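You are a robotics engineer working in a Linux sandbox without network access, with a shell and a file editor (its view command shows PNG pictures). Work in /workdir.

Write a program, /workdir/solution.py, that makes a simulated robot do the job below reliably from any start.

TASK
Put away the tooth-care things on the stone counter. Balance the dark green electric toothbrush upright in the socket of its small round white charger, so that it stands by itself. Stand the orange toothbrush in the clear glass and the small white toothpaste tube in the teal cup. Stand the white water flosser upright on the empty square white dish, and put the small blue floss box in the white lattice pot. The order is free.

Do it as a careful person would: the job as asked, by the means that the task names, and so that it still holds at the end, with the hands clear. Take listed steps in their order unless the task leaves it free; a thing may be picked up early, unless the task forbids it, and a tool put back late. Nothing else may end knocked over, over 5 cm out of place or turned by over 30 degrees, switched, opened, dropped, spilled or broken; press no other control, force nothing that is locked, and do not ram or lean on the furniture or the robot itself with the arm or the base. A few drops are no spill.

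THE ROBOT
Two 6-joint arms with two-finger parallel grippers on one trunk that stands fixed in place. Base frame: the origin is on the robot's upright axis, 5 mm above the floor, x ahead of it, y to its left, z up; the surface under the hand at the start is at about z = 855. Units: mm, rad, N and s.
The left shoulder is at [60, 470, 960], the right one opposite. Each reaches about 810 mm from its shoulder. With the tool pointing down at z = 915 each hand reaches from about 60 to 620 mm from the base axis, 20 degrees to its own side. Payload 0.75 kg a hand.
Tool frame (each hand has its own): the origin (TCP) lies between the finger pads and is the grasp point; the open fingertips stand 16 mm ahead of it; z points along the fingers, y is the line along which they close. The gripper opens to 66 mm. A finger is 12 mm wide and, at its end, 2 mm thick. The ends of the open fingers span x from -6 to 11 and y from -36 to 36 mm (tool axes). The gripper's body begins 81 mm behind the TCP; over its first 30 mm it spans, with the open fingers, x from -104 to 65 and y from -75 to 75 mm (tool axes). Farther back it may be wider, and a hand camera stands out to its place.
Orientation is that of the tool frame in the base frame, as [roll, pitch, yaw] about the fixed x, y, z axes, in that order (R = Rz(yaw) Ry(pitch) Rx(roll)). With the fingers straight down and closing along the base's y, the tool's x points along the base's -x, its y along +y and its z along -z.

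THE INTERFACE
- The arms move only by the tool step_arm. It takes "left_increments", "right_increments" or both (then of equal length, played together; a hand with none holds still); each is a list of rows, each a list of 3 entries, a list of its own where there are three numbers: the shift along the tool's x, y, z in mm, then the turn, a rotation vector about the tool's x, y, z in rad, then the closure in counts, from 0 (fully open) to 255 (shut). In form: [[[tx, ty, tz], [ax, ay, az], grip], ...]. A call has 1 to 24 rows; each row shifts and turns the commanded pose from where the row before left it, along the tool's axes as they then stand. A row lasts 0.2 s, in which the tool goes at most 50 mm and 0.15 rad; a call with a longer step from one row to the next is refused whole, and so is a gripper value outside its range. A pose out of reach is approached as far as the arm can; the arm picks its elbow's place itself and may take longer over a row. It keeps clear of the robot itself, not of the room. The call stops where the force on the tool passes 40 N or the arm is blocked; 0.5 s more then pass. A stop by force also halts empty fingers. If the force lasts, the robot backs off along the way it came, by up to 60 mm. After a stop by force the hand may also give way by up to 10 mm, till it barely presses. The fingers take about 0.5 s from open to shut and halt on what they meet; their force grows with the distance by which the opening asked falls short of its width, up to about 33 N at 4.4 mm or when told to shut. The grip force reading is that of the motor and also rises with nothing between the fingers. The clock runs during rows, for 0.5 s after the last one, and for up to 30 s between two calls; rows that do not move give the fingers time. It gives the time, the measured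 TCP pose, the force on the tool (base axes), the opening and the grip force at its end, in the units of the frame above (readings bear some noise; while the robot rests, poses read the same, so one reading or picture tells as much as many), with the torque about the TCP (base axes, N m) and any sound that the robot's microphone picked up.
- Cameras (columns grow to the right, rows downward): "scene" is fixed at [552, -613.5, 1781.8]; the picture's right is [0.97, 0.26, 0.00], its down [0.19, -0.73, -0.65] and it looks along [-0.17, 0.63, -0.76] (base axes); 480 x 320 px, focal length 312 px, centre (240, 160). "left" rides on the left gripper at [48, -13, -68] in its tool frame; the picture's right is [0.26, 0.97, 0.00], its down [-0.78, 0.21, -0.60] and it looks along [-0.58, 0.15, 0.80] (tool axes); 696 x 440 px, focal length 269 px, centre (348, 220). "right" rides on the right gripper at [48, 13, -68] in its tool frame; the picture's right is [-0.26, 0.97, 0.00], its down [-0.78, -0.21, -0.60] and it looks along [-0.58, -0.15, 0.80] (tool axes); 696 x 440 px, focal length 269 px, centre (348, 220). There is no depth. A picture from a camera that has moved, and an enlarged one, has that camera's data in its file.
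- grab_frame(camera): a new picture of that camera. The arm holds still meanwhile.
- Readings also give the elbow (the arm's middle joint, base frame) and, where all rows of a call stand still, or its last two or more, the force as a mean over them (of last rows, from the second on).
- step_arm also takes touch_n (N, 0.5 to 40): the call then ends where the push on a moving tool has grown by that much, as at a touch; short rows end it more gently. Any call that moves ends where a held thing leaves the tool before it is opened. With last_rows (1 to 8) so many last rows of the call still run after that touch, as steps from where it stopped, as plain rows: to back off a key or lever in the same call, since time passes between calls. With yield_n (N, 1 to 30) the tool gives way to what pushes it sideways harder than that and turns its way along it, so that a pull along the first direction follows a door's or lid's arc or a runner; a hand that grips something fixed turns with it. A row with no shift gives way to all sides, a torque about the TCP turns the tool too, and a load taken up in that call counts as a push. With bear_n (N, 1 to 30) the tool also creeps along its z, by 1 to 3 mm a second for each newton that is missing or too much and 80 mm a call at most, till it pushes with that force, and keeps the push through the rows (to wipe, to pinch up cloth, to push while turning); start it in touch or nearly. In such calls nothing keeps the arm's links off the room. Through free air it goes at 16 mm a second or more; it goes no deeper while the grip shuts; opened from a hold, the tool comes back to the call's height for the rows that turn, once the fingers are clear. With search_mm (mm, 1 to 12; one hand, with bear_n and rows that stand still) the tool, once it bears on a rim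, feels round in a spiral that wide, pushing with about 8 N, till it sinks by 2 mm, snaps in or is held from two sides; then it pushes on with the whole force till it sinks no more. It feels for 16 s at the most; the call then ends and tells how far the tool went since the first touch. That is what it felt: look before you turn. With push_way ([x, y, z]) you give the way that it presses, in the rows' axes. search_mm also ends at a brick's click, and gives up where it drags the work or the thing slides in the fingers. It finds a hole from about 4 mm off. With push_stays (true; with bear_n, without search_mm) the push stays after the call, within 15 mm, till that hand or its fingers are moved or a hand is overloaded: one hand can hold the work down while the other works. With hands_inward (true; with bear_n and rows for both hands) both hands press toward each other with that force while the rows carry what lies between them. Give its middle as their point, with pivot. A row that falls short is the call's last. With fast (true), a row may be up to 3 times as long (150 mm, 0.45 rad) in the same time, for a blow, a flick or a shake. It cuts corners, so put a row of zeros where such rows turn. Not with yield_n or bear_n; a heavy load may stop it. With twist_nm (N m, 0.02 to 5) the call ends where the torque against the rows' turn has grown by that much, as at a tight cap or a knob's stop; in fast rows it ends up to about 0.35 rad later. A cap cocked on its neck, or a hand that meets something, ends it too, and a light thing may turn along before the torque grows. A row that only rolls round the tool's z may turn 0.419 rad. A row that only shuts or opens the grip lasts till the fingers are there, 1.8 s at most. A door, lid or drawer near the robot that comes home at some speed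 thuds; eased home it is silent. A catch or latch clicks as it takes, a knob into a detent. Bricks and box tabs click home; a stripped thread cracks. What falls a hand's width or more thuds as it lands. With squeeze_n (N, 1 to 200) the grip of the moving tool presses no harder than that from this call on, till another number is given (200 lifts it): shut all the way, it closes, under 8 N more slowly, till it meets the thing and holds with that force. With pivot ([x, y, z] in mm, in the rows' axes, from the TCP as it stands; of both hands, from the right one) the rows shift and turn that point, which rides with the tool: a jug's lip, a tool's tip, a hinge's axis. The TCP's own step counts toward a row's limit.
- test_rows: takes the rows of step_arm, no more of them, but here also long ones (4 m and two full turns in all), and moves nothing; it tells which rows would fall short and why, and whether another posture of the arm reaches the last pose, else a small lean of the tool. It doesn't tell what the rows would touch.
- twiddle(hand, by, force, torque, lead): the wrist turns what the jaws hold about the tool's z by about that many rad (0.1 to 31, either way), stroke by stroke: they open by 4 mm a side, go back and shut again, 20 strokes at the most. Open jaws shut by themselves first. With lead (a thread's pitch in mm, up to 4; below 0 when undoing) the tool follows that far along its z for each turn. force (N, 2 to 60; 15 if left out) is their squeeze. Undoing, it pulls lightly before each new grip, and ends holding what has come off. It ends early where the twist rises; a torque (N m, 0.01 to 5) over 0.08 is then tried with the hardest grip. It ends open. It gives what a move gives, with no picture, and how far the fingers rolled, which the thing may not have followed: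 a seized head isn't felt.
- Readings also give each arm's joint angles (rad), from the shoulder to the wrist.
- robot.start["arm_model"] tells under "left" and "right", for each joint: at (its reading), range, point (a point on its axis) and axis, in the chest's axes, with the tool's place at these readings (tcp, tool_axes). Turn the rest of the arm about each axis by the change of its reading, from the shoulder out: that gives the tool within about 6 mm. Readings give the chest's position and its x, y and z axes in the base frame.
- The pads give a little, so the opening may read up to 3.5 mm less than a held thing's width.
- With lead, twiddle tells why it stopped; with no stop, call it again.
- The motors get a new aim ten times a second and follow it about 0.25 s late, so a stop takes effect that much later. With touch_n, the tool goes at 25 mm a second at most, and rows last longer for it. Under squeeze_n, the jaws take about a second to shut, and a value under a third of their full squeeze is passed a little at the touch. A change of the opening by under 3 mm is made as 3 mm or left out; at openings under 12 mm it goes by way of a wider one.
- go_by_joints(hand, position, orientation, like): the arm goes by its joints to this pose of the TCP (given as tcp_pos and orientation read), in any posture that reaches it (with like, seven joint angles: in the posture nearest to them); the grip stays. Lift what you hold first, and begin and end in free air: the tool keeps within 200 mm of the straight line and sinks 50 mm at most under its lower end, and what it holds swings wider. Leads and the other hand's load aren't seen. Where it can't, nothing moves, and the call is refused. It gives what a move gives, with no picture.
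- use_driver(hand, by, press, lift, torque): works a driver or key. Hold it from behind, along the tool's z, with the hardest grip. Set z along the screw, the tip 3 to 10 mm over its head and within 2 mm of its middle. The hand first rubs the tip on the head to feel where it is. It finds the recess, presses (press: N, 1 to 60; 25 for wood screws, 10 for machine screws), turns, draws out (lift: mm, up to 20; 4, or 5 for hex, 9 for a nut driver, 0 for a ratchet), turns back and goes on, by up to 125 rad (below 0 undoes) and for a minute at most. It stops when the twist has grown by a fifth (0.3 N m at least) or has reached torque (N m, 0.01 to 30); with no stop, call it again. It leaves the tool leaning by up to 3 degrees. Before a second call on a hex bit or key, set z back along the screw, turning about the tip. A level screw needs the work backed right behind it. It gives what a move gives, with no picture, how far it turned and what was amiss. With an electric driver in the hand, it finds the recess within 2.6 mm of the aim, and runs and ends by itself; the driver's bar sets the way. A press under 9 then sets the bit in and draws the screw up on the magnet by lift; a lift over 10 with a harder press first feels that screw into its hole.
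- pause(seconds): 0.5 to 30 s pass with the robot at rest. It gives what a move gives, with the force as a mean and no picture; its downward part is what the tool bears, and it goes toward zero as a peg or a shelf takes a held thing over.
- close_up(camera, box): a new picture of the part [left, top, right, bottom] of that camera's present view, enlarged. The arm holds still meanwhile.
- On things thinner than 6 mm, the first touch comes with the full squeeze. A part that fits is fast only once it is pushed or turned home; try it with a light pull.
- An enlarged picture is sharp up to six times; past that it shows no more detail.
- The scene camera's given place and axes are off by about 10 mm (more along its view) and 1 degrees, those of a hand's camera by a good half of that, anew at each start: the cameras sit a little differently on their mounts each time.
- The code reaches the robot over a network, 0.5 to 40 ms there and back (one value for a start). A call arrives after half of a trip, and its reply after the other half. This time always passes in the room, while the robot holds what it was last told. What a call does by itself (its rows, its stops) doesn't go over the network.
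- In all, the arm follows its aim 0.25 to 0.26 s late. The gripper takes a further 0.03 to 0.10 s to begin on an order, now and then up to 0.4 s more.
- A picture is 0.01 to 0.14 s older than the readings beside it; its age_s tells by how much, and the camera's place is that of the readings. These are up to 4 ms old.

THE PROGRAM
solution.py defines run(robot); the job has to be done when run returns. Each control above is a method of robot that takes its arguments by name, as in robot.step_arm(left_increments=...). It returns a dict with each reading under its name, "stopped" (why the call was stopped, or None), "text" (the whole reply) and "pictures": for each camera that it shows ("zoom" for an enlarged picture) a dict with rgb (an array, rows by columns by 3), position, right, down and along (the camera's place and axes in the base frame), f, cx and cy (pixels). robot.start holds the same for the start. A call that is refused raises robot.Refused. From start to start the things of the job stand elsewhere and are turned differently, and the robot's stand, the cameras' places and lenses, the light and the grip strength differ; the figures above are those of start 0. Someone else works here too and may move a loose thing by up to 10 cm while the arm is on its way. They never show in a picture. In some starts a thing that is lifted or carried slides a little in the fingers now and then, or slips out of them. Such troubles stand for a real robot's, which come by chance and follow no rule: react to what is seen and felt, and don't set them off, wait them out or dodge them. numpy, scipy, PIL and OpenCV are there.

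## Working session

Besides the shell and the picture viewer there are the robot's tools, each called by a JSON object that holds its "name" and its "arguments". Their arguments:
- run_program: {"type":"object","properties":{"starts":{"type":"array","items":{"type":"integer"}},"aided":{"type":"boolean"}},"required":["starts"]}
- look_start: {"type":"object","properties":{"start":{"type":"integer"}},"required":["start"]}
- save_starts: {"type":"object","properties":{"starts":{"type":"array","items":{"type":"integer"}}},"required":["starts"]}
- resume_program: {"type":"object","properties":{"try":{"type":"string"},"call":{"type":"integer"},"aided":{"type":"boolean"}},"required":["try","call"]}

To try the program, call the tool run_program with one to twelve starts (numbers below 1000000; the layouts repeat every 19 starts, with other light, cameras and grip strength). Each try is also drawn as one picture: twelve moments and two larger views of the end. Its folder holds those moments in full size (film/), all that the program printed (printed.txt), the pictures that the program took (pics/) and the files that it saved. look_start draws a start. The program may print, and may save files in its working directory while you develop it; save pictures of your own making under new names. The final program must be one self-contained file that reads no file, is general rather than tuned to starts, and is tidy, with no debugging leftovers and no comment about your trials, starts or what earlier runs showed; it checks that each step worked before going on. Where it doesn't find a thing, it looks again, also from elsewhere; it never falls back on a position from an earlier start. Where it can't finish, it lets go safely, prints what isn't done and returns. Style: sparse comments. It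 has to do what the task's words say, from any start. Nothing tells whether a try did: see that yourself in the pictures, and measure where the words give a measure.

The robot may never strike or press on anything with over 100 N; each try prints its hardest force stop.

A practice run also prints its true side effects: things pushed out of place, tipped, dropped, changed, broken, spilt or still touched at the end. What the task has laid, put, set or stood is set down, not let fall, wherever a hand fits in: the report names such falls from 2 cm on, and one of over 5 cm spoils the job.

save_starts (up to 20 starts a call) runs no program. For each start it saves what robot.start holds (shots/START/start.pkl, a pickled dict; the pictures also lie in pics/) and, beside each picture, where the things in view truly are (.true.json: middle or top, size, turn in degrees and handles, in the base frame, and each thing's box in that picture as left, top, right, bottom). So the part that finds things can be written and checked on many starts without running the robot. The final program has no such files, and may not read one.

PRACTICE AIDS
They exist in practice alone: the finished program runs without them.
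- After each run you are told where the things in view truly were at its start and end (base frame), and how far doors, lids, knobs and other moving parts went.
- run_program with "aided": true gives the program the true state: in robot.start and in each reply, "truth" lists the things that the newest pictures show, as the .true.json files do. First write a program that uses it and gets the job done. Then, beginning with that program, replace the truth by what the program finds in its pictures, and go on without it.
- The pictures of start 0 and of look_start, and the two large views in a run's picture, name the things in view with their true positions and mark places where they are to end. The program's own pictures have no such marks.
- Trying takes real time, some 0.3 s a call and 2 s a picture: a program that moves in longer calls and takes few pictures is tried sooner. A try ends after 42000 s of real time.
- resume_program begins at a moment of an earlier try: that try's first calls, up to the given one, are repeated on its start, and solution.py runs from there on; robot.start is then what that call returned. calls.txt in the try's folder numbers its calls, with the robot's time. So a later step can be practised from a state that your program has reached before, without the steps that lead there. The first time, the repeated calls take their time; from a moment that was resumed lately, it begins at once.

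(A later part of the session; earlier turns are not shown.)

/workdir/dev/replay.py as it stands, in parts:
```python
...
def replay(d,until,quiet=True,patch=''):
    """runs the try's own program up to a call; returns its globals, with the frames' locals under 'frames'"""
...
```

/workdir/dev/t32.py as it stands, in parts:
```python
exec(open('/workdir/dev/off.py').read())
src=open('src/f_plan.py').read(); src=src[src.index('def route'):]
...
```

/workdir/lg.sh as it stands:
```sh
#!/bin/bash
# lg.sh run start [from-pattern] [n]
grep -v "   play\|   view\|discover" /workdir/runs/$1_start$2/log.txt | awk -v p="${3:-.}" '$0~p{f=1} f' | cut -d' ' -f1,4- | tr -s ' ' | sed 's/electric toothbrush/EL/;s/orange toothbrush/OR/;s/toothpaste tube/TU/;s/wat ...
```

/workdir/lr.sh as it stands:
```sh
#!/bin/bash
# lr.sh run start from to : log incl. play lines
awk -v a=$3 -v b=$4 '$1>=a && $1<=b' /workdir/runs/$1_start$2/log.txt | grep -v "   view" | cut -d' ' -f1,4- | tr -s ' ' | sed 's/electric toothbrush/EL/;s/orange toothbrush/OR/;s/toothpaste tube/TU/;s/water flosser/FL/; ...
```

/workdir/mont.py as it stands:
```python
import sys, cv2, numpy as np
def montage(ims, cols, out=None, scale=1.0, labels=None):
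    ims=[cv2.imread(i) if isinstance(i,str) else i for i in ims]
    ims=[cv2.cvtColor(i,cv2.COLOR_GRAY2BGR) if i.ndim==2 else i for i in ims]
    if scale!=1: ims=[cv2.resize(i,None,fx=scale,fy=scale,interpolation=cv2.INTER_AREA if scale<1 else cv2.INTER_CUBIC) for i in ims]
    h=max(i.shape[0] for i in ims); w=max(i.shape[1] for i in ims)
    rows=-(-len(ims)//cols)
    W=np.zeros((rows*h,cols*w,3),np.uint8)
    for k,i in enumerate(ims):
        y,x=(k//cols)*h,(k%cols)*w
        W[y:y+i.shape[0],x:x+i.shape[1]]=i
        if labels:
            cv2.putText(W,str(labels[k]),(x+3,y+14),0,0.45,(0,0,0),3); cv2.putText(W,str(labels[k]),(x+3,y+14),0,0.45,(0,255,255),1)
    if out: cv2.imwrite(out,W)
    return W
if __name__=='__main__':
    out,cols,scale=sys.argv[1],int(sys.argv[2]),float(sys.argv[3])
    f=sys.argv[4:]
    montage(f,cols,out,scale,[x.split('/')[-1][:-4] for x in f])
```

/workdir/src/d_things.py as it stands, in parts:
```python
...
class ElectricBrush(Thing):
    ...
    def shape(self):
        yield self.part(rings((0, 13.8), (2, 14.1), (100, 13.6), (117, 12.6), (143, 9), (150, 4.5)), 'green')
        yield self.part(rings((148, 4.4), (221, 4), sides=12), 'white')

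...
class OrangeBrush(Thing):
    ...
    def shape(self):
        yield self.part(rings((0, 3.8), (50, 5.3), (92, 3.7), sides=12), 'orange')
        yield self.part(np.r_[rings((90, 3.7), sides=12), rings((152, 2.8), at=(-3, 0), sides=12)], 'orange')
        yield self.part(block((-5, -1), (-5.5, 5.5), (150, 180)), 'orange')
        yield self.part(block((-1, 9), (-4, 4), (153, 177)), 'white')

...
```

{"name": "run_program", "arguments": {"starts": [58,62,65,66,67,69,70,75], "aided": true}}

```text
start 58: the program ran to its end; ended at 423 s after 600 calls; force stops 0; side effects: none; picture: runs/016_start58/film.png
truly, at the start (base frame, mm): electric toothbrush middle [577.0, 20.0, 973.0], turned 94.0 degrees; toothbrush charger top [691.0, 99.0, 874.0], turned -86.0 degrees; toothbrush middle [479.0, 15.0, 866.0], turned 94.0 degrees; tooth glass middle [590.0, 115.0, 912.0], turned -171.0 degrees; toothpaste tube middle [384.0, 257.0, 905.0], turned -1.0 degrees; rinsing cup middle [568.0, 222.0, 912.0], turned 1.0 degrees; water flosser middle [442.0, -206.0, 979.0], turned 61.0 degrees; tablet dish middle [580.0, -138.0, 866.0], turned -179.0 degrees; dental floss box middle [480.0, 359.0, 868.0], turned 153.0 degrees; lattice pot middle [579.0, 348.0, 902.0], turned 22.0 degrees; blue dental floss lid middle [481.0, 359.0, 878.0], turned to -0.0 degrees (shut 0.0, open 120.0)
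truly, at the end (base frame, mm): electric toothbrush middle [691.0, 98.0, 985.0], turned 114.0 degrees; toothbrush charger top [691.0, 98.0, 874.0], turned -85.0 degrees; toothbrush middle [611.0, 116.0, 947.0], turned 5.0 degrees; tooth glass middle [590.0, 115.0, 912.0], turned -171.0 degrees; toothpaste tube middle [578.0, 223.0, 909.0], turned 2.0 degrees; rinsing cup middle [568.0, 222.0, 912.0], turned 1.0 degrees; water flosser middle [583.0, -137.0, 983.0], turned 78.0 degrees; tablet dish middle [580.0, -138.0, 866.0], turned -179.0 degrees; dental floss box middle [592.0, 338.0, 891.0], turned -121.0 degrees; lattice pot middle [582.0, 344.0, 902.0], turned 22.0 degrees; polishing cloth middle [493.0, 585.0, 867.0], its own corners [[622.0, 542.0, 865.0], [620.0, 546.0, 870.0], [382.0, 514.0, 870.0], [384.0, 509.0, 865.0]], 52% lying open; blue dental floss lid middle [584.0, 343.0, 893.0], turned to 0.0 degrees (shut 0.0, open 120.0)
truly, parts that move: blue dental floss lid turns from 0 (shut) to 120 (open) degrees: -0 at the start, -0 to -0 on the way, 0 at the end; water flosser button slides from 0 (shut) to 3 (open) mm: -0 at the start, -0 to -0 on the way, -0 at the end; brush head turns from -40 (shut) to 40 (open) degrees: -40 at the start, -40 to -40 on the way, -40 at the end; electric toothbrush button slides from 0 (shut) to 2 (open) mm: -0 at the start, -0 to -0 on the way, -0 at the end; facial steamer switch turns from -8 (shut) to 8 (open) degrees: -8 at the start, -8 to -8 on the way, -8 at the end; pill crusher lever turns from 0 (shut) to 80 (open) degrees: 0 at the start, 0 to 0 on the way, 0 at the end; dental top drawer slides from 0 (shut) to 380 (open) mm: 0 at the start, 0 to 0 on the way, 0 at the end; basin cupboard right door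 turns from 0 (shut) to 95 (open) degrees: 13.9 at the start, 13.9 to 13.9 on the way, 13.9 at the end

start 62: the program ran to its end; ended at 355 s after 525 calls; force stops 0; side effects: none; picture: runs/016_start62/film.png
truly, at the start (base frame, mm): electric toothbrush middle [513.0, -149.0, 975.0], turned 88.0 degrees; toothbrush charger top [635.0, -82.0, 876.0], turned -92.0 degrees; toothbrush middle [416.0, -144.0, 869.0], turned 88.0 degrees; tooth glass middle [550.0, -69.0, 914.0], turned -5.0 degrees; toothpaste tube middle [450.0, 151.0, 907.0], turned -108.0 degrees; rinsing cup middle [527.0, 60.0, 914.0], turned 106.0 degrees; water flosser middle [344.0, -329.0, 981.0], turned 25.0 degrees; tablet dish middle [502.0, -293.0, 868.0], turned -165.0 degrees; dental floss box middle [371.0, 294.0, 870.0], turned -146.0 degrees; lattice pot middle [540.0, 236.0, 904.0], turned -90.0 degrees; brush head middle [523.0, -149.0, 1077.0], turned to -40.0 degrees (shut -40.0, open 40.0); blue dental floss lid middle [371.0, 294.0, 884.0], turned to 10.5 degrees (shut 0.0, open 120.0)
truly, at the end (base frame, mm): electric toothbrush middle [635.0, -82.0, 987.0], turned 70.0 degrees; toothbrush charger top [635.0, -82.0, 876.0], turned -93.0 degrees; toothbrush middle [551.0, -49.0, 949.0], turned 92.0 degrees; tooth glass middle [550.0, -69.0, 914.0], turned -5.0 degrees; toothpaste tube middle [539.0, 48.0, 911.0], turned -48.0 degrees; rinsing cup middle [527.0, 60.0, 914.0], turned 106.0 degrees; water flosser middle [504.0, -294.0, 985.0], turned 39.0 degrees; tablet dish middle [502.0, -293.0, 868.0], turned -165.0 degrees; dental floss box middle [542.0, 235.0, 891.0], turned -151.0 degrees; lattice pot middle [540.0, 236.0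, 904.0], turned -90.0 degrees; water flosser button middle [497.0, -285.0, 993.0], slid to -0.0 (shut 0.0, open 3.0); polishing cloth middle [489.0, 421.0, 869.0], its own corners [[613.0, 366.0, 867.0], [612.0, 370.0, 873.0], [372.0, 362.0, 873.0], [372.0, 357.0, 867.0]], 52% lying open; make-up brush middle [578.0, -601.0, 879.0], turned 90.0 degrees; blue dental floss lid middle [536.0, 246.0, 893.0], turned to 8.6 degrees (shut 0.0, open 120.0); gold ring middle [633.0, -508.0, 871.0], turned 89.0 degrees; silver bangle middle [660.0, -428.0, 871.0], turned 88.0 degrees
truly, parts that move: brush head turns from -40 (shut) to 40 (open) degrees: -40 at the start, -40 to -40 on the way, -40 at the end; blue dental floss lid turns from 0 (shut) to 120 (open) degrees: 10.5 at the start, 8.6 to 10.5 on the way, 8.6 at the end; electric toothbrush button slides from 0 (shut) to 2 (open) mm: -0 at the start, -0 to -0 on the way, -0 at the end; pill crusher lever turns from 0 (shut) to 80 (open) degrees: 0 at the start, 0 to 0 on the way, 0 at the end; water flosser button slides from 0 (shut) to 3 (open) mm: -0 at the start, -0 to -0 on the way, -0 at the end; counter stop valve turns from 0 (shut) to 90 (open) degrees: 90 at the start, 90 to 90 on the way, 90 at the end; facial steamer switch turns from -8 (shut) to 8 (open) degrees: -8 at the start, -8 to -8 on the way, -8 at the end

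start 65: the program ran to its end; ended at 374 s after 524 calls; force stops 0; side effects: none; picture: runs/016_start65/film.png
truly, at the start (base frame, mm): electric toothbrush middle [547.0, -5.0, 971.0], turned 89.0 degrees; toothbrush charger top [668.0, 63.0, 872.0], turned -91.0 degrees; toothbrush middle [450.0, -1.0, 865.0], turned 89.0 degrees; tooth glass middle [572.0, 66.0, 910.0], turned 103.0 degrees; toothpaste tube middle [387.0, 100.0, 903.0], turned -37.0 degrees; rinsing cup middle [554.0, 181.0, 910.0], turned -25.0 degrees; water flosser middle [566.0, -279.0, 977.0], turned 10.0 degrees; tablet dish middle [545.0, -145.0, 864.0], turned 89.0 degrees; dental floss box middle [399.0, 358.0, 866.0], turned 172.0 degrees; lattice pot middle [554.0, 387.0, 902.0], turned -159.0 degrees; brush head middle [557.0, -5.0, 1073.0], turned to -40.0 degrees (shut -40.0, open 40.0); blue dental floss lid middle [399.0, 359.0, 875.0], turned to -0.0 degrees (shut 0.0, open 120.0)
truly, at the end (base frame, mm): electric toothbrush middle [667.0, 62.0, 983.0], turned 72.0 degrees; toothbrush charger top [667.0, 63.0, 872.0], turned -91.0 degrees; toothbrush middle [573.0, 84.0, 946.0], turned 89.0 degrees; tooth glass middle [572.0, 66.0, 910.0], turned 103.0 degrees; toothpaste tube middle [562.0, 181.0, 907.0], turned 1.0 degrees; rinsing cup middle [554.0, 181.0, 910.0], turned -25.0 degrees; water flosser middle [546.0, -147.0, 981.0], turned 11.0 degrees; tablet dish middle [545.0, -145.0, 864.0], turned 89.0 degrees; dental floss box middle [553.0, 387.0, 870.0], turned -110.0 degrees; lattice pot middle [556.0, 387.0, 902.0], turned -159.0 degrees; polishing cloth middle [516.0, 565.0, 866.0], its own corners [[641.0, 511.0, 863.0],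 [640.0, 515.0, 869.0], [400.0, 504.0, 869.0], [400.0, 500.0, 863.0]], 52% lying open; blue dental floss lid middle [552.0, 387.0, 879.0], turned to -0.0 degrees (shut 0.0, open 120.0); make-up brush middle [613.0, -457.0, 876.0], turned 91.0 degrees; water flosser button middle [543.0, -136.0, 989.0], slid to -0.0 (shut 0.0, open 3.0)
truly, parts that move: brush head turns from -40 (shut) to 40 (open) degrees: -40 at the start, -40 to -40 on the way, -40 at the end; blue dental floss lid turns from 0 (shut) to 120 (open) degrees: -0 at the start, -0 to -0 on the way, -0 at the end; water flosser button slides from 0 (shut) to 3 (open) mm: -0 at the start, -0 to -0 on the way, -0 at the end; electric toothbrush button slides from 0 (shut) to 2 (open) mm: -0 at the start, -0 to -0 on the way, -0 at the end; pill crusher lever turns from 0 (shut) to 80 (open) degrees: 0 at the start, 0 to 0 on the way, 0 at the end; ultrasonic cleaner lid turns from 0 (shut) to 100 (open) degrees: -0 at the start, -0 to -0 on the way, -0 at the end; facial steamer switch turns from -8 (shut) to 8 (open) degrees: -8 at the start, -8 to -8 on the way, -8 at the end; dental top drawer slides from 0 (shut) to 380 (open) mm: 0 at the start, 0 to 0 on the way, 0 at the end

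start 66: the program ran to its end; ended at 477 s after 596 calls; force stops 0; side effects: none; picture: runs/016_start66/film.png
truly, at the start (base frame, mm): electric toothbrush middle [471.0, -121.0, 963.0], turned 84.0 degrees; toothbrush charger top [598.0, -63.0, 864.0], turned -96.0 degrees; toothbrush middle [375.0, -109.0, 857.0], turned 84.0 degrees; tooth glass middle [470.0, -39.0, 902.0], turned 102.0 degrees; toothpaste tube middle [414.0, 68.0, 895.0], turned 18.0 degrees; rinsing cup middle [523.0, 103.0, 902.0], turned 10.0 degrees; water flosser middle [440.0, -409.0, 969.0], turned -17.0 degrees; tablet dish middle [455.0, -216.0, 856.0], turned 89.0 degrees; dental floss box middle [386.0, 159.0, 858.0], turned 154.0 degrees; lattice pot middle [535.0, 306.0, 892.0], turned 66.0 degrees; brush head middle [481.0, -122.0, 1065.0], turned to -40.0 degrees (shut -40.0, open 40.0); blue dental floss lid middle [386.0, 159.0, 867.0], turned to -0.0 degrees (shut 0.0, open 120.0); make-up brush middle [503.0, -577.0, 867.0], turned 86.0 degrees; wax disc middle [564.0, -657.0, 862.0], turned 84.0 degrees; wax disc middle [569.0, -609.0, 862.0], turned 84.0 degrees; nail gel brush middle [508.0, -843.0, 857.0], turned 88.0 degrees
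truly, at the end (base frame, mm): electric toothbrush middle [598.0, -65.0, 975.0], turned 35.0 degrees; toothbrush charger top [598.0, -65.0, 864.0], turned -95.0 degrees; toothbrush middle [483.0, -24.0, 937.0], turned 50.0 degrees; tooth glass middle [469.0, -39.0, 902.0], turned 102.0 degrees; toothpaste tube middle [533.0, 103.0, 899.0], turned -17.0 degrees; rinsing cup middle [523.0, 103.0, 902.0], turned 10.0 degrees; water flosser middle [457.0, -218.0, 973.0], turned 21.0 degrees; tablet dish middle [455.0, -216.0, 856.0], turned 89.0 degrees; dental floss box middle [539.0, 299.0, 862.0], turned -129.0 degrees; lattice pot middle [540.0, 302.0, 892.0], turned 65.0 degrees; water flosser button middle [452.0, -207.0, 981.0], slid to -0.0 (shut 0.0, open 3.0); make-up brush middle [503.0, -577.0, 867.0], turned 86.0 degrees; polishing cloth middle [488.0, 449.0, 857.0], its own corners [[608.0, 385.0, 855.0], [607.0, 389.0, 861.0], [367.0, 399.0, 861.0], [368.0, 394.0, 855.0]], 52% lying open; counter stop valve middle [486.0, 728.0, 952.0], turned to 90.0 degrees (shut 0.0, open 90.0); gold ring middle [565.0, -487.0, 858.0], turned 84.0 degrees; trinket dish middle [596.0, -435.0, 858.0], turned 84.0 degrees
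truly, parts that move: brush head turns from -40 (shut) to 40 (open) degrees: -40 at the start, -40 to -40 on the way, -40 at the end; blue dental floss lid turns from 0 (shut) to 120 (open) degrees: -0 at the start, -0 to -0 on the way, -0 at the end; electric toothbrush button slides from 0 (shut) to 2 (open) mm: -0 at the start, -0 to -0 on the way, -0 at the end; water flosser button slides from 0 (shut) to 3 (open) mm: -0 at the start, -0 to -0 on the way, -0 at the end; pill crusher lever turns from 0 (shut) to 80 (open) degrees: 0 at the start, 0 to 0 on the way, 0 at the end; ultrasonic cleaner lid turns from 0 (shut) to 100 (open) degrees: -0 at the start, -0 to -0 on the way, -0 at the end; counter stop valve turns from 0 (shut) to 90 (open) degrees: 90 at the start, 90 to 90 on the way, 90 at the end; facial steamer switch turns from -8 (shut) to 8 (open) degrees: -8 at the start, -8 to -8 on the way, -8 at the end

start 67: the program ran to its end; ended at 371 s after 494 calls; force stops 0; side effects: none; picture: runs/016_start67/film.png
truly, at the start (base frame, mm): electric toothbrush middle [542.0, -215.0, 980.0], turned 86.0 degrees; toothbrush charger top [666.0, -153.0, 881.0], turned -91.0 degrees; toothbrush middle [445.0, -207.0, 874.0], turned 86.0 degrees; tooth glass middle [544.0, -137.0, 919.0], turned 0.0 degrees; toothpaste tube middle [374.0, 45.0, 913.0], turned -61.0 degrees; rinsing cup middle [507.0, -16.0, 919.0], turned -179.0 degrees; water flosser middle [495.0, -479.0, 987.0], turned 123.0 degrees; tablet dish middle [534.0, -355.0, 873.0], turned 86.0 degrees; dental floss box middle [424.0, 117.0, 876.0], turned -26.0 degrees; lattice pot middle [554.0, 180.0, 911.0], turned 3.0 degrees; brush head middle [552.0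, -216.0, 1082.0], turned to -40.0 degrees (shut -40.0, open 40.0); counter stop valve middle [525.0, 634.0, 969.0], turned to 90.0 degrees (shut 0.0, open 90.0); water flosser button middle [486.0, -485.0, 994.0], slid to -0.0 (shut 0.0, open 3.0); polishing cloth middle [537.0, 355.0, 875.0], its own corners [[660.0, 296.0, 872.0], [659.0, 300.0, 878.0], [418.0, 300.0, 878.0], [419.0, 296.0, 873.0]], 52% lying open; blue dental floss lid middle [424.0, 117.0, 891.0], turned to 11.9 degrees (shut 0.0, open 120.0)
truly, at the end (base frame, mm): electric toothbrush middle [666.0, -153.0, 992.0], turned 78.0 degrees; toothbrush charger top [666.0, -153.0, 881.0], turned -91.0 degrees; toothbrush middle [560.0, -123.0, 954.0], turned 46.0 degrees; tooth glass middle [544.0, -137.0, 919.0], turned 0.0 degrees; toothpaste tube middle [519.0, -4.0, 917.0], turned -129.0 degrees; rinsing cup middle [507.0, -15.0, 919.0], turned -179.0 degrees; water flosser middle [537.0, -355.0, 991.0], turned 129.0 degrees; tablet dish middle [534.0, -355.0, 873.0], turned 86.0 degrees; dental floss box middle [569.0, 182.0, 899.0], turned -72.0 degrees; lattice pot middle [554.0, 176.0, 911.0], turned 2.0 degrees; counter stop valve middle [525.0, 634.0, 969.0], turned to 90.0 degrees (shut 0.0, open 90.0); polishing cloth middle [537.0, 355.0, 875.0], its own corners [[660.0, 296.0, 872.0], [659.0, 300.0, 878.0], [418.0, 300.0, 878.0], [419.0, 296.0, 873.0]], 52% lying open; make-up brush middle [587.0, -669.0, 883.0], turned 88.0 degrees; gold ring middle [650.0, -578.0, 876.0], turned 87.0 degrees; pill crusher lever middle [738.0, -348.0, 999.0], turned to 0.0 degrees (shut 0.0, open 80.0)
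truly, parts that move: brush head turns from -40 (shut) to 40 (open) degrees: -40 at the start, -40 to -40 on the way, -40 at the end; counter stop valve turns from 0 (shut) to 90 (open) degrees: 90 at the start, 90 to 90 on the way, 90 at the end; water flosser button slides from 0 (shut) to 3 (open) mm: -0 at the start, -0 to -0 on the way, -0 at the end; blue dental floss lid turns from 0 (shut) to 120 (open) degrees: 11.9 at the start, 11.2 to 11.9 on the way, 11.2 at the end; electric toothbrush button slides from 0 (shut) to 2 (open) mm: -0 at the start, -0 to -0 on the way, -0 at the end; pill crusher lever turns from 0 (shut) to 80 (open) degrees: 0 at the start, 0 to 0 on the way, 0 at the end; facial steamer switch turns from -8 (shut) to 8 (open) degrees: -8 at the start, -8 to -8 on the way, -8 at the end; dental top drawer slides from 0 (shut) to 380 (open) mm: 0 at the start, 0 to 0 on the way, 0 at the end

start 69: the program ran to its end; ended at 629 s after 742 calls; force stops 1, the hardest at 54 N; side effects: toothbrush on the floor; toothbrush was dropped, not set down; picture: runs/016_start69/film.png
truly, at the start (base frame, mm): electric toothbrush middle [571.0, -187.0, 978.0], turned 93.0 degrees; toothbrush charger top [686.0, -110.0, 879.0], turned -86.0 degrees; toothbrush middle [473.0, -191.0, 872.0], turned 93.0 degrees; tooth glass middle [547.0, -111.0, 918.0], turned 180.0 degrees; toothpaste tube middle [479.0, -43.0, 911.0], turned -81.0 degrees; rinsing cup middle [561.0, 27.0, 918.0], turned 86.0 degrees; water flosser middle [547.0, -532.0, 985.0], turned -118.0 degrees; tablet dish middle [575.0, -302.0, 871.0], turned 83.0 degrees; dental floss box middle [476.0, 238.0, 874.0], turned -104.0 degrees; lattice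 pot middle [577.0, 228.0, 908.0], turned 56.0 degrees; brush head middle [581.0, -187.0, 1080.0], turned to -40.0 degrees (shut -40.0, open 40.0); blue dental floss lid middle [475.0, 238.0, 884.0], turned to -0.0 degrees (shut 0.0, open 120.0)
truly, at the end (base frame, mm): electric toothbrush middle [686.0, -110.0, 991.0], turned 52.0 degrees; toothbrush charger top [686.0, -110.0, 879.0], turned -86.0 degrees; tooth glass middle [547.0, -111.0, 918.0], turned 180.0 degrees; toothpaste tube middle [571.0, 18.0, 915.0], turned -32.0 degrees; rinsing cup middle [561.0, 27.0, 918.0], turned 86.0 degrees; water flosser middle [574.0, -302.0, 989.0], turned -10.0 degrees; tablet dish middle [575.0, -302.0, 871.0], turned 83.0 degrees; dental floss box middle [572.0, 220.0, 896.0], turned 43.0 degrees; lattice pot middle [576.0, 228.0, 908.0], turned 56.0 degrees; counter stop valve middle [450.0, 653.0, 967.0], turned to 90.0 degrees (shut 0.0, open 90.0); water flosser button middle [576.0, -291.0, 996.0], slid to -0.0 (shut 0.0, open 3.0); polishing cloth middle [496.0, 378.0, 873.0], its own corners [[625.0, 334.0, 871.0], [623.0, 338.0, 876.0], [385.0, 309.0, 876.0], [386.0, 305.0, 871.0]], 52% lying open; blue dental floss lid middle [565.0, 227.0, 896.0], turned to -0.0 degrees (shut 0.0, open 120.0)
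truly, parts that move: brush head turns from -40 (shut) to 40 (open) degrees: -40 at the start, -40 to -40 on the way, -40 at the end; blue dental floss lid turns from 0 (shut) to 120 (open) degrees: -0 at the start, -0 to -0 on the way, -0 at the end; electric toothbrush button slides from 0 (shut) to 2 (open) mm: -0 at the start, -0 to -0 on the way, -0 at the end; pill crusher lever turns from 0 (shut) to 80 (open) degrees: 0 at the start, 0 to 0 on the way, 0 at the end; counter stop valve turns from 0 (shut) to 90 (open) degrees: 90 at the start, 90 to 90 on the way, 90 at the end; water flosser button slides from 0 (shut) to 3 (open) mm: -0 at the start, -0 to -0 on the way, -0 at the end; facial steamer switch turns from -8 (shut) to 8 (open) degrees: -8 at the start, -8 to -8 on the way, -8 at the end
orange toothbrush: it cannot be set down as it is held
orange toothbrush: stopped in row 1 (right hand): the force on the tool passed its limit at 54 N (the readings are from after the stop); the commanded pose is now the measured one
Not done: the orange toothbrush is not seen in the glass.

start 70: the program ran to its end; ended at 451 s after 523 calls; force stops 0; side effects: flosser tipped; flosser was dropped, not set down; picture: runs/016_start70/film.png
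truly, at the start (base frame, mm): electric toothbrush middle [487.0, -109.0, 971.0], turned 93.0 degrees; toothbrush charger top [603.0, -33.0, 872.0], turned -87.0 degrees; toothbrush middle [389.0, -111.0, 865.0], turned 93.0 degrees; tooth glass middle [456.0, -29.0, 910.0], turned 60.0 degrees; toothpaste tube middle [376.0, 113.0, 904.0], turned -36.0 degrees; rinsing cup middle [518.0, 83.0, 910.0], turned 93.0 degrees; water flosser middle [397.0, -429.0, 977.0], turned -104.0 degrees; tablet dish middle [497.0, -261.0, 864.0], turned 2.0 degrees; lattice pot middle [503.0, 187.0, 901.0], turned 78.0 degrees; blue dental floss lid middle [412.0, 312.0, 875.0], turned to -0.0 degrees (shut 0.0, open 120.0); make-up brush middle [580.0, -556.0, 874.0], turned 95.0 degrees
truly, at the end (base frame, mm): electric toothbrush middle [604.0, -32.0, 983.0], turned 75.0 degrees; toothbrush charger top [604.0, -32.0, 872.0], turned -87.0 degrees; toothbrush middle [472.0, -15.0, 945.0], turned 45.0 degrees; tooth glass middle [456.0, -29.0, 910.0], turned 60.0 degrees; toothpaste tube middle [528.0, 74.0, 908.0], turned -48.0 degrees; rinsing cup middle [518.0, 83.0, 910.0], turned 93.0 degrees; water flosser middle [589.0, -491.0, 890.0], turned -69.0 degrees; tablet dish middle [497.0, -261.0, 864.0], turned 2.0 degrees; dental floss box middle [502.0, 181.0, 870.0], turned -118.0 degrees; lattice pot middle [504.0, 187.0, 901.0], turned 78.0 degrees; polishing cloth middle [420.0, 458.0, 866.0], its own corners [[548.0, 412.0, 863.0], [547.0, 416.0, 869.0], [308.0, 390.0, 869.0], [309.0, 386.0, 863.0]], 52% lying open; water flosser button middle [600.0, -483.0, 890.0], slid to -0.0 (shut 0.0, open 3.0); make-up brush middle [580.0, -556.0, 874.0], turned 95.0 degrees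; gold ring middle [633.0, -458.0, 867.0], turned 93.0 degrees; blue dental floss lid middle [502.0, 181.0, 879.0], turned to -0.0 degrees (shut 0.0, open 120.0)
truly, parts that move: blue dental floss lid turns from 0 (shut) to 120 (open) degrees: -0 at the start, -0 to -0 on the way, -0 at the end; water flosser button slides from 0 (shut) to 3 (open) mm: -0 at the start, -0 to -0 on the way, -0 at the end; brush head turns from -40 (shut) to 40 (open) degrees: -40 at the start, -40 to -40 on the way, -40 at the end; electric toothbrush button slides from 0 (shut) to 2 (open) mm: -0 at the start, -0 to -0 on the way, -0 at the end; pill crusher lever turns from 0 (shut) to 80 (open) degrees: 0 at the start, 0 to 0 on the way, 0 at the end; counter stop valve turns from 0 (shut) to 90 (open) degrees: 90 at the start, 90 to 90 on the way, 90 at the end; facial steamer switch turns from -8 (shut) to 8 (open) degrees: -8 at the start, -8 to -8 on the way, -8 at the end
water flosser: stopped in row 4 (right hand): the held thing left the tool; the commanded pose is now the measured one
Not done: the water flosser is not seen in the dish.

start 75: the program ran to its end; ended at 472 s after 626 calls; force stops 0; side effects: none; picture: runs/016_start75/film.png
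truly, at the start (base frame, mm): electric toothbrush middle [550.0, -9.0, 972.0], turned 90.0 degrees; toothbrush charger top [670.0, 60.0, 873.0], turned -89.0 degrees; toothbrush middle [452.0, -7.0, 866.0], turned 90.0 degrees; tooth glass middle [558.0, 82.0, 912.0], turned -124.0 degrees; toothpaste tube middle [451.0, 309.0, 905.0], turned 46.0 degrees; rinsing cup middle [465.0, 189.0, 912.0], turned 166.0 degrees; water flosser middle [498.0, -314.0, 979.0], turned -52.0 degrees; tablet dish middle [549.0, -149.0, 865.0], turned 90.0 degrees; dental floss box middle [461.0, 383.0, 868.0], turned -128.0 degrees; lattice pot middle [587.0, 411.0, 904.0], turned -60.0 degrees; blue dental floss lid middle [463.0, 382.0, 887.0], turned to 22.5 degrees (shut 0.0, open 120.0)
truly, at the end (base frame, mm): electric toothbrush middle [668.0, 59.0, 984.0], turned 51.0 degrees; toothbrush charger top [668.0, 59.0, 873.0], turned -88.0 degrees; toothbrush middle [541.0, 69.0, 946.0], turned -132.0 degrees; tooth glass middle [558.0, 82.0, 912.0], turned -124.0 degrees; toothpaste tube middle [467.0, 188.0, 909.0], turned 16.0 degrees; rinsing cup middle [465.0, 189.0, 912.0], turned 166.0 degrees; water flosser middle [551.0, -152.0, 983.0], turned -30.0 degrees; tablet dish middle [549.0, -149.0, 865.0], turned 90.0 degrees; dental floss box middle [593.0, 429.0, 890.0], turned 168.0 degrees; lattice pot middle [587.0, 412.0, 904.0], turned -61.0 degrees; polishing cloth middle [513.0, 560.0, 867.0], its own corners [[638.0, 507.0, 865.0], [637.0, 511.0, 870.0], [397.0, 498.0, 870.0], [398.0, 494.0, 865.0]], 52% lying open; blue dental floss lid middle [589.0, 410.0, 890.0], turned to 22.5 degrees (shut 0.0, open 120.0); make-up brush middle [620.0, -460.0, 876.0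], turned 92.0 degrees; water flosser button middle [556.0, -142.0, 990.0], slid to -0.0 (shut 0.0, open 3.0)
truly, parts that move: blue dental floss lid turns from 0 (shut) to 120 (open) degrees: 22.5 at the start, 22.5 to 22.5 on the way, 22.5 at the end; brush head turns from -40 (shut) to 40 (open) degrees: -40 at the start, -40 to -40 on the way, -40 at the end; electric toothbrush button slides from 0 (shut) to 2 (open) mm: -0 at the start, -0 to -0 on the way, -0 at the end; water flosser button slides from 0 (shut) to 3 (open) mm: -0 at the start, -0 to -0 on the way, -0 at the end; pill crusher lever turns from 0 (shut) to 80 (open) degrees: 0 at the start, 0 to 0 on the way, 0 at the end; counter stop valve turns from 0 (shut) to 90 (open) degrees: 90 at the start, 90 to 90 on the way, 90 at the end; facial steamer switch turns from -8 (shut) to 8 (open) degrees: -8 at the start, -8 to -8 on the way, -8 at the end
orange toothbrush: it cannot be set down as it is held
```

```bash
cd /workdir; W=150 ./lg.sh 016 69 "plan orange" 48
```

```text
311 plan OR None None
330 review []
334 refit #30 OR [478.4 -184.1 872.2] moved [-0.4 0.3 0. ] 4.8° lean 89.6 foot -1.0 0.83 2.34 | true [5.4 6.9 0.2] 6 866.00
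339 refit #31 OR [478.9 -185.6 872.5] moved [0.5 -1.4 0.3] 0.9° lean 89.6 foot -0.7 0.84 1.98 | true [5.9 5.4 0.5] 6 866.00
342 gripped 7.50 7.00
347 held #32 OR [480.8 -184.3 900.7] moved [1.5 0.2 1.3] 1.4° lean 89.3 foot 27.4 0.82 1.04 | true [5.8 5.7 0.7] 3 893.00
347 miss [23.4 27.8 26.5]
352 held #33 OR [463. -211.8 895.2] moved [-0. 0.2 -1.8] 0.9° lean 91.1 foot 20.7 0.76 1.04 | true [6. 5.2 -0.8] 11 888.00
352 miss [-1.9 0.3 24. ]
357 held #34 OR [464.5 -211.2 883.6] moved [0.5 -0. -0.5] 0.4° lean 90.1 foot 10.5 0.70 1.04 | true [6.5 4.8 -0.4] 11 876.00
357 miss [0.4 0.8 10.9]
362 held #35 OR [464.7 -211.8 872.4] moved [0.2 0.2 0.3] 0.6° lean 90.1 foot -0.5 0.79 1.05 | true [5.7 5.2 -0.6] 11 865.00
362 miss [0.7 0.2 -0.3]
368 refit #36 OR [463.6 -211. 872.7] moved [-1.2 0.9 0.3] 2.9° lean 89.6 foot -0.3 0.84 2.06 | true [5.6 6. 0.7] 6 866.00
388 find #37 dish [585.6 -295.2 871.1] moved [4.1 -0.2 -0.4] 0.1° lean 0.0 foot -0.2 0.74 0.95 | true [10.6 6.8 0.1] 0 867.00
388 review []
392 refit #38 OR [464.1 -211.8 872.3] moved [-0. 0. 0.] 0.2° lean 89.9 foot -0.9 0.79 2.67 | true [6.1 5.2 0.3] 6 866.00
397 refit #39 OR [464.1 -211.8 872.2] moved [-0. 0.1 -0.2] 0.6° lean 90.2 foot -1.4 0.78 2.26 | true [6.1 5.2 0.2] 6 866.00
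403 gripped 5.20 7.00
410 held #40 OR [463.2 -220.5 909.1] moved [-1. -10.6 11.3] 5.8° lean 94.4 foot 28.6 0.53 1.34 | true [12.2 -6.5 10.1] 3 892.00
410 miss [-89.9 -198.3 43.5]
417 held #41 OR [484.3 -134. 1000. ] moved [-0.9 6. 4.8] 1.9° lean 61.8 foot 86.9 0.59 1.56 | true [9.3 -4. 7. ] 33 939.00
417 miss [-73.6 -101.2 85.4]
423 held #42 OR [484.4 -133.8 999.8] moved [0.1 0.2 -0.2] 3.2° lean 62.4 foot 87.5 0.59 1.57 | true [9.4 -3.8 6.8] 33 939.00
423 miss [-73.4 -101.5 86. ]
423 SETBACK OR it cannot be set down as it is held
429 held #43 OR [484.9 -131.2 1001.4] moved [0.4 2.6 1.6] 1.6° lean 63.9 foot 91.0 0.59 1.55 | true [9.9 -1.2 8.4] 33 939.00
429 miss [-72.2 -100. 89.6]
433 held #44 OR [484.9 -131.3 1001.3] moved [0. -0.1 -0. ] 0.6° lean 64.1 foot 91.4 0.57 1.55 | true [9.9 -1.3 8.3] 33 939.00
433 miss [-100.6 238.6 89.2]
438 held #45 OR [523.6 -282.1 945.3] moved [9.2 -18.8 10.3] 1.8° lean 85.8 foot 67.4 0.43 0.80 | true [22.6 -14.1 22.3] 13 898.00
438 miss [-18.5 87.6 65.6]
442 held #46 OR [523.9 -282.4 948.1] moved [0.3 -0.3 2.7] 1.4° lean 85.7 foot 69.9 0.40 0.78 | true [22.9 -14.4 25.1] 13 898.00
442 miss [-18.2 87.3 68.1]
447 held #47 OR [505.5 -368.3 885.9] moved [-10.6 6.3 -24.4] 14.3° lean 77.5 foot -4.5 0.43 1.58 | true [19.5 5.7 2.9] 12 868.00
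447 miss [-8.9 24.9 -6.3]
451 held #48 OR [505.5 -368.3 886.1] moved [-0. -0.1 0.2] 0.9° lean 77.8 foot -3.9 0.43 1.57 | true [19.5 5.7 3.1] 12 868.00
451 miss [-8.8 24.8 -5.6]
457 held #49 OR [493.3 -399.4 886.5] moved [-11.1 3.1 -12.3] 0.9° lean 90.5 foot 12.8 0.64 1.66 | true [7.3 10.6 -8.5] 12 878.00
457 miss [-10.9 4.2 14.5]
462 held #50 OR [503.2 -404.2 897.4] moved [-0.5 0.2 0.3] 0.3° lean 90.6 foot 23.7 0.62 1.71 | true [7.2 10.8 -7.6] 12 888.00
462 miss [-1.1 -0.6 25.5]
468 held #51 OR [504.6 -405.2 885.1] moved [0.4 -0.5 0.7] 0.6° lean 90.8 foot 11.0 0.63 1.69 | true [7.6 9.8 -6.9] 12 876.00
468 miss [0. -2. 13.5]
473 held #52 OR [503.1 -403.9 868.2] moved [-0.7 0.6 -2.9] 4.7° lean 85.3 foot -10.3 0.66 1.71 | true [6.1 10.1 -7.8] 6 867.00
473 miss [-0.9 0.8 -12. ]
502 in #53 EL [691.2 -102.6 992.6] moved [-0.2 0.3 0.9] 3.7° lean 0.1 foot 16.0 0.86 3.99 [-0. 0.5 4.1] | true [5.2 7.4 1.6] 0 879.00
502 mouth BOX 0.20 0.12 0.08 0.09
```

```bash
cd /workdir && W=150 ./lg.sh 016 70 "refit.*flosser" 24; W=150 ./lg.sh 016 75 "refit.*orange" 24
```

```text
451 refit #44 FL [397.5 -429.6 977.2] moved [0.1 -0.1 -0.1] 0.5° lean 0.0 foot 0.0 0.77 2.32 | true [0.5 -0.6 0.2] 0 860.00
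456 refit #45 FL [397.3 -429.8 977.3] moved [-0.2 -0.1 0. ] 0.4° lean 0.0 foot 0.1 0.79 1.42 | true [0.3 -0.8 0.3] 0 860.00
458 gripped 33.40 33.00
466 held #46 FL [398.9 -429.8 1003.2] moved [0.6 0.7 0.2] 0.6° lean 0.3 foot 25.8 0.82 1.28 | true [-0.1 0.2 0.2] 0 886.00
466 miss [-96.1 -169.6 22.2]
474 held #47 FL [430.9 -396.5 1012.4] moved [0.1 0.3 0.1] 0.1° lean 0.1 foot 35.1 0.79 1.26 | true [-0.1 0.5 0.4] 0 895.00
474 miss [-64. -139.8 30.9]
475 TEXT stopped in row 4 (right hand): the held thing left the tool; the commanded pose is now the measured one ["right joints allow a turn about the
475 SETBACK FL stopped in row 4 (right hand): the held thing left the tool; the commanded pose is now the measured one
503 in #48 EL [603. -31.4 985. ] moved [-0. -0.6 0.2] 4.6° lean 0.2 foot 16.3 0.88 3.60 [0. 0.4 4.5] | true [-1. 0.6 2. ] 0 872.00
503 in #49 OR [471.1 -16.2 943.6] moved [-0.2 -0.3 -0.6] 0.9° lean 28.5 foot 3.5 0.71 3.61 [-15.8 -16.2 1.5] | true [-0.9 -1.2 -1.4] 72 861.00
503 mouth BOX 0.44 0.29 0.17 0.25 0.22
503 in #50 FL [429. -393.6 1014.6] moved [-1.9 2.9 2.3] 10.4° lean 4.6 foot 34.7 0.01 1.21 [-76.3 -129. 32.1] | true [-160. 97.4 124.6] 89 857.00
503 in #51 FL [473.4 -281. 980. ] moved [42.4 115.5 -32.3] 165.1° lean 0.7 foot 2.5 0.06 2.89 [-34.5 -23.1 -0.3] | true [-115.6 210. 90. ] 89 857.00
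503 find #52 FL [625.6 -440. 885.1] moved [194.7 -43.5 -127.3] 133.6° lean 89.6 foot -1.2 0.12 0.77 | true [36.6 51. -4.9] 89 857.00
503 mouth TU 0.01 0.05 0.27 0.17 0.19 0.30
513 in #53 FL [429. -393.6 1014.6] moved [-1.9 2.9 2.3] 10.6° lean 4.6 foot 34.7 0.01 1.24 [-76.4 -128.9 32.1] | true [-160. 97.4 124.6] 89 857.00
513 in #54 FL [471.2 -269.6 980.4] moved [40.2 127. -32. ] 97.1° lean 1.8 foot 2.5 0.05 3.78 [-32.2 -18.1 -0. ] | true [-117.8 221.4 90.4] 89 857.00
513 find #55 FL [570.7 -405.6 884.1] moved [139.8 -9.1 -128.3] 92.1° lean 92.0 foot -3.3 0.13 0.77 | true [-18.3 85.4 -5.9] 89 857.00
523 in #56 FL [431.6 -398. 1012.9] moved [0.6 -1.5 0.6] 3.4° lean 3.4 foot 34.0 0.02 0.77 [-63.9 -133.4 31.7] | true [-157.4 93. 122.9] 89 857.00
523 in #57 FL [466.8 -264.1 985.1] moved [35.9 132.4 -27.2] 102.1° lean 1.4 foot 7.1 0.07 3.81 [-33.1 -13.5 4.7] | true [-122.2 226.9 95.1] 89 857.00
523 find #58 FL [581.3 -413.1 884.2] moved [150.4 -16.6 -128.2] 140.5° lean 91.1 foot -0.8 0.12 0.77 | true [-7.7 77.9 -5.8] 89 857.00
523 recount ['FL']
523 end 459 MB cpu 192.74
331 refit #30 OR [451.6 0.4 865.8] moved [0.3 -0.1 -0. ] 1.1° lean 89.9 foot -1.3 0.80 1.76 | true [-0.4 7.4 -0.2] 6 860.00
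338 refit #31 OR [451.6 0.2 865.4] moved [0. -0.1 -0.4] 0.2° lean 90.1 foot -2.0 0.80 1.56 | true [-0.4 7.2 -0.6] 6 860.00
342 gripped 5.20 7.00
349 held #32 OR [450.5 2.6 888.8] moved [0. 2.1 -0.1] 6.2° lean 83.6 foot 13.8 0.68 0.89 | true [0.5 10.6 -3.2] 5 885.00
349 miss [-100.8 -174.8 12.5]
349 SETBACK OR it cannot be set down as it is held
355 held #33 OR [450.6 3.3 887.6] moved [0.1 0.7 -1.2] 3.8° lean 86.5 foot 17.0 0.72 0.92 | true [0.6 11.3 -4.4] 5 885.00
355 miss [-101.9 -174.5 15.8]
359 held #34 OR [449.8 -0.6 888.4] moved [-0.9 -3.8 0.8] 4.0° lean 90.0 foot 21.1 0.84 0.89 | true [-0.2 7.4 -3.6] 5 885.00
359 miss [-73.4 -35.8 21.6]
364 held #35 OR [440.2 -8. 891.3] moved [-0. 0.2 1.8] 2.2° lean 89.6 foot 24.8 0.80 1.49 | true [-2.8 6. 0.3] 13 884.00
364 miss [0. -0.3 24.3]
373 held #36 OR [441.4 -7.6 876. ] moved [1.1 -0.6 -0.4] 3.8° lean 90.1 foot 9.4 0.79 1.53 | true [-1.6 5.4 -0. ] 10 869.00
373 miss [1.8 1. 9.8]
378 held #37 OR [439.7 -7.1 867.5] moved [0.1 -0.5 0.5] 0.3° lean 90.3 foot 0.6 0.77 1.56 | true [-1.3 4.9 0.5] 7 860.00
378 miss [-0.2 1.2 1.4]
404 in #38 EL [666.1 67.1 986.6] moved [0.2 -0.2 1.7] 5.7° lean 0.1 foot 16.9 0.85 3.63 [0.2 -0.3 5. ] | true [-1.9 8.1 2.6] 0 873.00
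404 mouth BOX 0.39 0.01 0.01 0.02
404 mouth TU 0.23 0.23 0.17 0.20 0.14
404 recount []
421 find #39 charger [735. -50.4 875.4] moved [68.8 -117.7 0.2] 0.0° lean 0.0 foot 0.6 0.10 0.76 | true [67. -109.4 0.4] 0 861.00
421 review []
425 refit #40 OR [439.5 -6.5 866.3] moved [-0. 0.1 0.1] 0.5° lean 89.6 foot -0.3 0.83 1.85 | true [-1.5 5.5 0.3] 6 860.00
430 refit #41 OR [439.9 -6.7 866.5] moved [0.4 -0.2 0.2] 2.8° lean 89.6 foot -0.2 0.87 1.69 | true [-1.1 5.3 0.5] 6 860.00
```

```bash
cd /workdir && python3 mont.py v/a.png 2 1 runs/016_start69/fits/0{39,40,41,45}_*.png runs/016_start75/fits/03{2,4}_*.png; W=150 ./lg.sh 016 69 "^502.*mouth" 24; python3 - <<'EOF'
import cv2
a=cv2.imread('/workdir/runs/016_start70/film.png'); print(a.shape); cv2.imwrite('/workdir/v/b.png',a[int(a.shape[0]*.58):])
EOF
```

```text
502 mouth BOX 0.20 0.12 0.08 0.09
502 mouth TU 0.05 0.24 0.06 0.17 0.22
502 recount []
522 review []
526 refit #54 OR [503.6 -406.6 870.1] moved [-0.4 0. 0.5] 0.4° lean 86.9 foot -5.8 0.74 2.22 | true [6.6 7.4 -1.9] 6 866.00
532 refit #55 OR [504.2 -407.4 870.5] moved [0.6 -0.8 0.3] 1.2° lean 86.9 foot -5.6 0.73 2.24 | true [7.2 6.6 -1.5] 6 866.00
538 TEXT stopped in row 1 (right hand): the force on the tool passed its limit at 54 N (the readings are from after the stop); the commanded pose is n
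538 SETBACK OR stopped in row 1 (right hand): the force on the tool passed its limit at 54 N (the readings are from after the stop); the commanded pos
569 find #56 charger [376.3 -288. 881.2] moved [-314.8 -185.3 -1. ] 0.0° lean 0.0 foot 0.0 0.03 0.75 | true [-309.7 -178. 2.2] None 0
569 in #57 EL [691.1 -102.5 992.8] moved [-0.1 0.1 0.2] 4.8° lean 0.1 foot 16.1 0.84 3.89 [0.1 0.3 4.2] | true [5.1 7.5 1.8] 0 879.00
569 refit #58 OR [513. -401. 870.8] moved [8.8 6.5 0.3] 0.5° lean 86.8 foot -5.5 0.09 3.43 | true [199. 79. -262.2] 49 1062.00
569 in #59 OR [504.2 -407.4 870.5] moved [0. 0. 0.] 0.0° lean 86.9 foot -5.6 0.00 0.00 [12.6 -341. -7.5] | true [190.2 72.6 -262.5] 49 1062.00
569 in #60 OR [578.9 -83.5 952.1] moved [74.8 323.9 81.6] 65.6° lean 31.1 foot 6.2 0.09 4.18 [45.3 -21.7 4.3] | true [264.9 396.5 -180.9] 49 1062.00
569 in #61 OR [575.5 -77.4 957.3] moved [71.4 330. 86.8] 169.2° lean 19.8 foot 4.5 0.05 4.23 [50.3 12.9 2. ] | true [261.5 402.6 -175.7] 49 1062.00
569 find #62 OR [376.2 -252.5 873.2] moved [-128. 154.9 2.7] 56.0° lean 88.0 foot -1.1 0.27 0.85 | true [62.2 227.5 -259.8] 49 1062.00
569 mouth BOX 0.18 0.11 0.08 0.10
569 refit #63 FL [549.2 -534.8 985.1] moved [-5.4 -9.3 -0.3] 1.7° lean 0.0 foot -0.1 0.13 3.09 | true [39.2 44.2 0.1] 0 867.00
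569 in #64 FL [554.6 -525.5 985.4] moved [0. 0. 0.] 0.0° lean 0.0 foot 0.2 0.00 0.00 [-17.8 -234.7 -3.3] | true [44.6 53.5 0.4] 0 867.00
569 in #65 FL [557.6 -278.6 988.7] moved [3. 247. 3.3] 69.3° lean 2.0 foot 2.2 0.07 3.44 [-26.2 17.2 -1. ] | true [47.6 300.4 3.7] 0 867.00
569 find #66 FL [518.9 -572.5 985.3] moved [-35.7 -46.9 -0.1] 84.5° lean 0.0 foot 0.0 0.76 0.67 | true [8.9 6.5 0.3] 0 867.00
569 mouth TU 0.05 0.25 0.05 0.17 0.22
579 refit #67 OR [502.3 -406.3 870.1] moved [-1.9 1.1 -0.3] 1.2° lean 87.3 foot -5.3 0.06 4.73 | true [189.3 73.7 -265.9] 49 1064.00
579 in #68 OR [504.2 -407.4 870.5] moved [0. 0. 0.] 0.0° lean 86.9 foot -5.6 0.00 0.00 [12.6 -341. -7.5] | true [191.2 72.6 -265.5] 49 1064.00
579 in #69 OR [561.3 -130.6 949.8] moved [57.1 276.9 79.4] 117.0° lean 27.8 foot 1.7 0.09 4.44 [-32.4 -30.1 -0.3] | true [248.3 349.4 -186.2] 49 1064.
(1000, 1280, 3)
```

View /workdir/v/a.png

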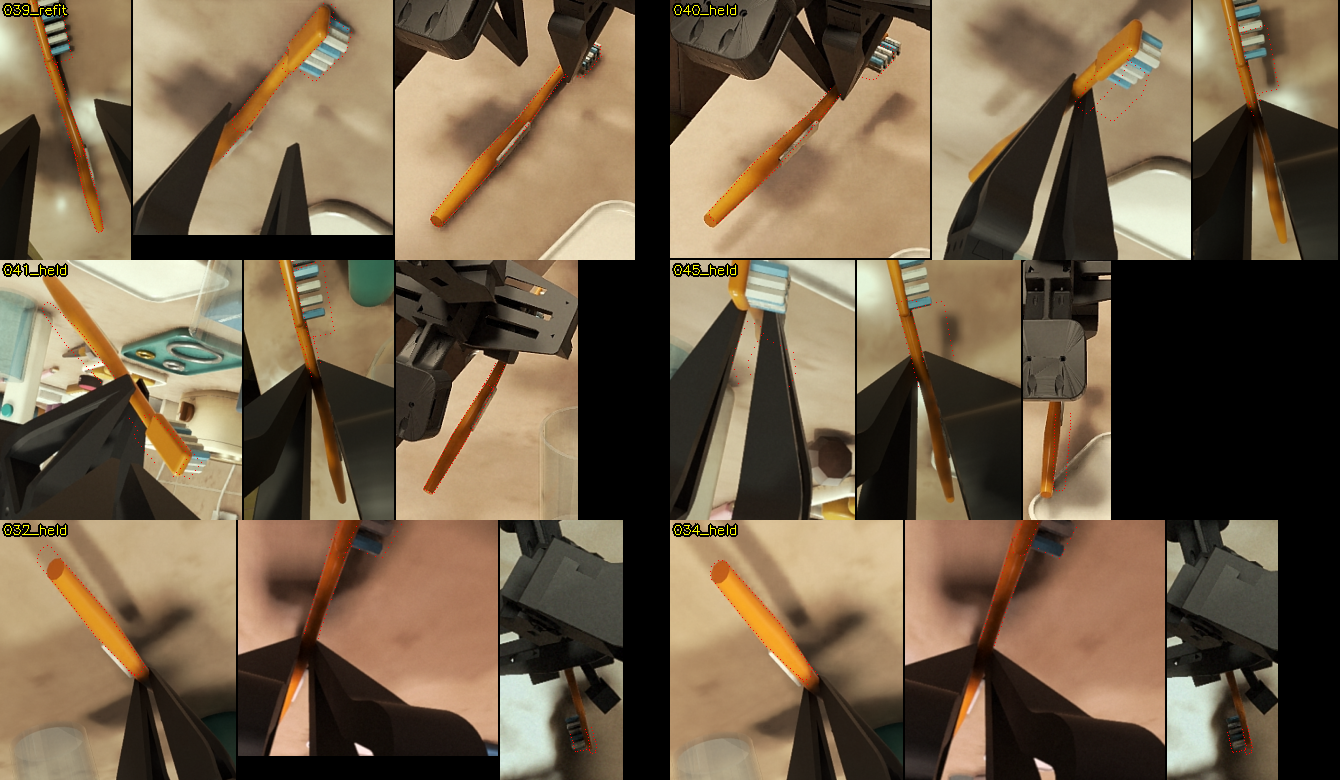

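```bash
cd /workdir && ./lr.sh 016 69 526 539 | cut -c1-120; cat > dev/t33.py <<'EOF'
import sys; sys.path.insert(0,'/workdir/dev'); sys.path.insert(0,'/workdir')
from replay import *
G=replay('/workdir/runs/016_start70',504); print(list(G['frames']))
EOF
time python3 dev/t33.py; ls runs/016_start70/pics | tail -40 | grep -v json | tr '\n' ' '
```

```text
526 refit #54 OR [503.6 -406.6 870.1] moved [-0.4 0. 0.5] 0.4° lean 86.9 foot -5.8 0.74 2.22 | true [6.6 7.4 -1.9] 6 866
527 play r 7 [449. -381. 900.] err [-0.3 -1.4 -1.4] lead [-2.7 -3.2 -1.6] q [44 11 210 -73 74 -165] w 32.20
528 play r 1 [450. -380. 900.] err [0.1 -0.3 -0.9] lead [1.9 -34. -2. ] q [44 11 210 -73 74 -165] w 32.20
532 refit #55 OR [504.2 -407.4 870.5] moved [0.6 -0.8 0.3] 1.2° lean 86.9 foot -5.6 0.73 2.24 | true [7.2 6.6 -1.5] 6 86
533 play r 7 [459. -384. 885.] err [-0.9 2.1 2.2] lead [-11.7 2.1 -14.6] q [42 16 210 -76 69 -163] w 32.90
534 play r 1 [460. -384. 884.] err [0.2 1.5 2.1] lead [-12.4 6. -14.3] q [42 16 209 -75 68 -163] w 30.90
535 play r 1 [460. -384. 885.] err [0.4 1.4 2.2] lead [-14. 9.9 -14.3] q [41 16 209 -75 68 -163] w 30.90
536 play r 1 [460. -384. 884.] err [0.5 1.3 2. ] lead [-15.3 12.9 -13.4] q [41 16 209 -75 68 -163] w 30.90
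537 play r 1 [460. -384. 884.] err [0.5 1.3 2. ] lead [-17.3 16.1 -13.4] q [41 16 209 -75 68 -163] w 30.90
538 TEXT stopped in row 1 (right hand): the force on the tool passed its limit at 54 N (the readings are from after the 
538 SETBACK OR stopped in row 1 (right hand): the force on the tool passed its limit at 54 N (the readings are from afte
539 play r 6 [462. -387. 917.] err [0.7 1. 7.5] lead [-2.4 -17.5 -9.8] q [41 9 206 -69 75 -172] w 5.20
diverged 127 step_arm grab_frame
['replay', 'run', 'put_away', 'carry_out', 'set_down', 'lower', 'watch', 'look', 'hand_view', 'call']
522_zoom.png 523_zoom.png 526_left.png 527_right.png 529_left.png 530_right.png 532_left.png 533_right.png 537_left.png 538_right.png 540_left.png 541_right.png 544_left.png 545_right.png 548_left.png 549_right.png 551_left.png 552_right.png 555_left.png 556_right.png 
real	1m21.073s
user	1m23.549s
sys	0m0.959s
```

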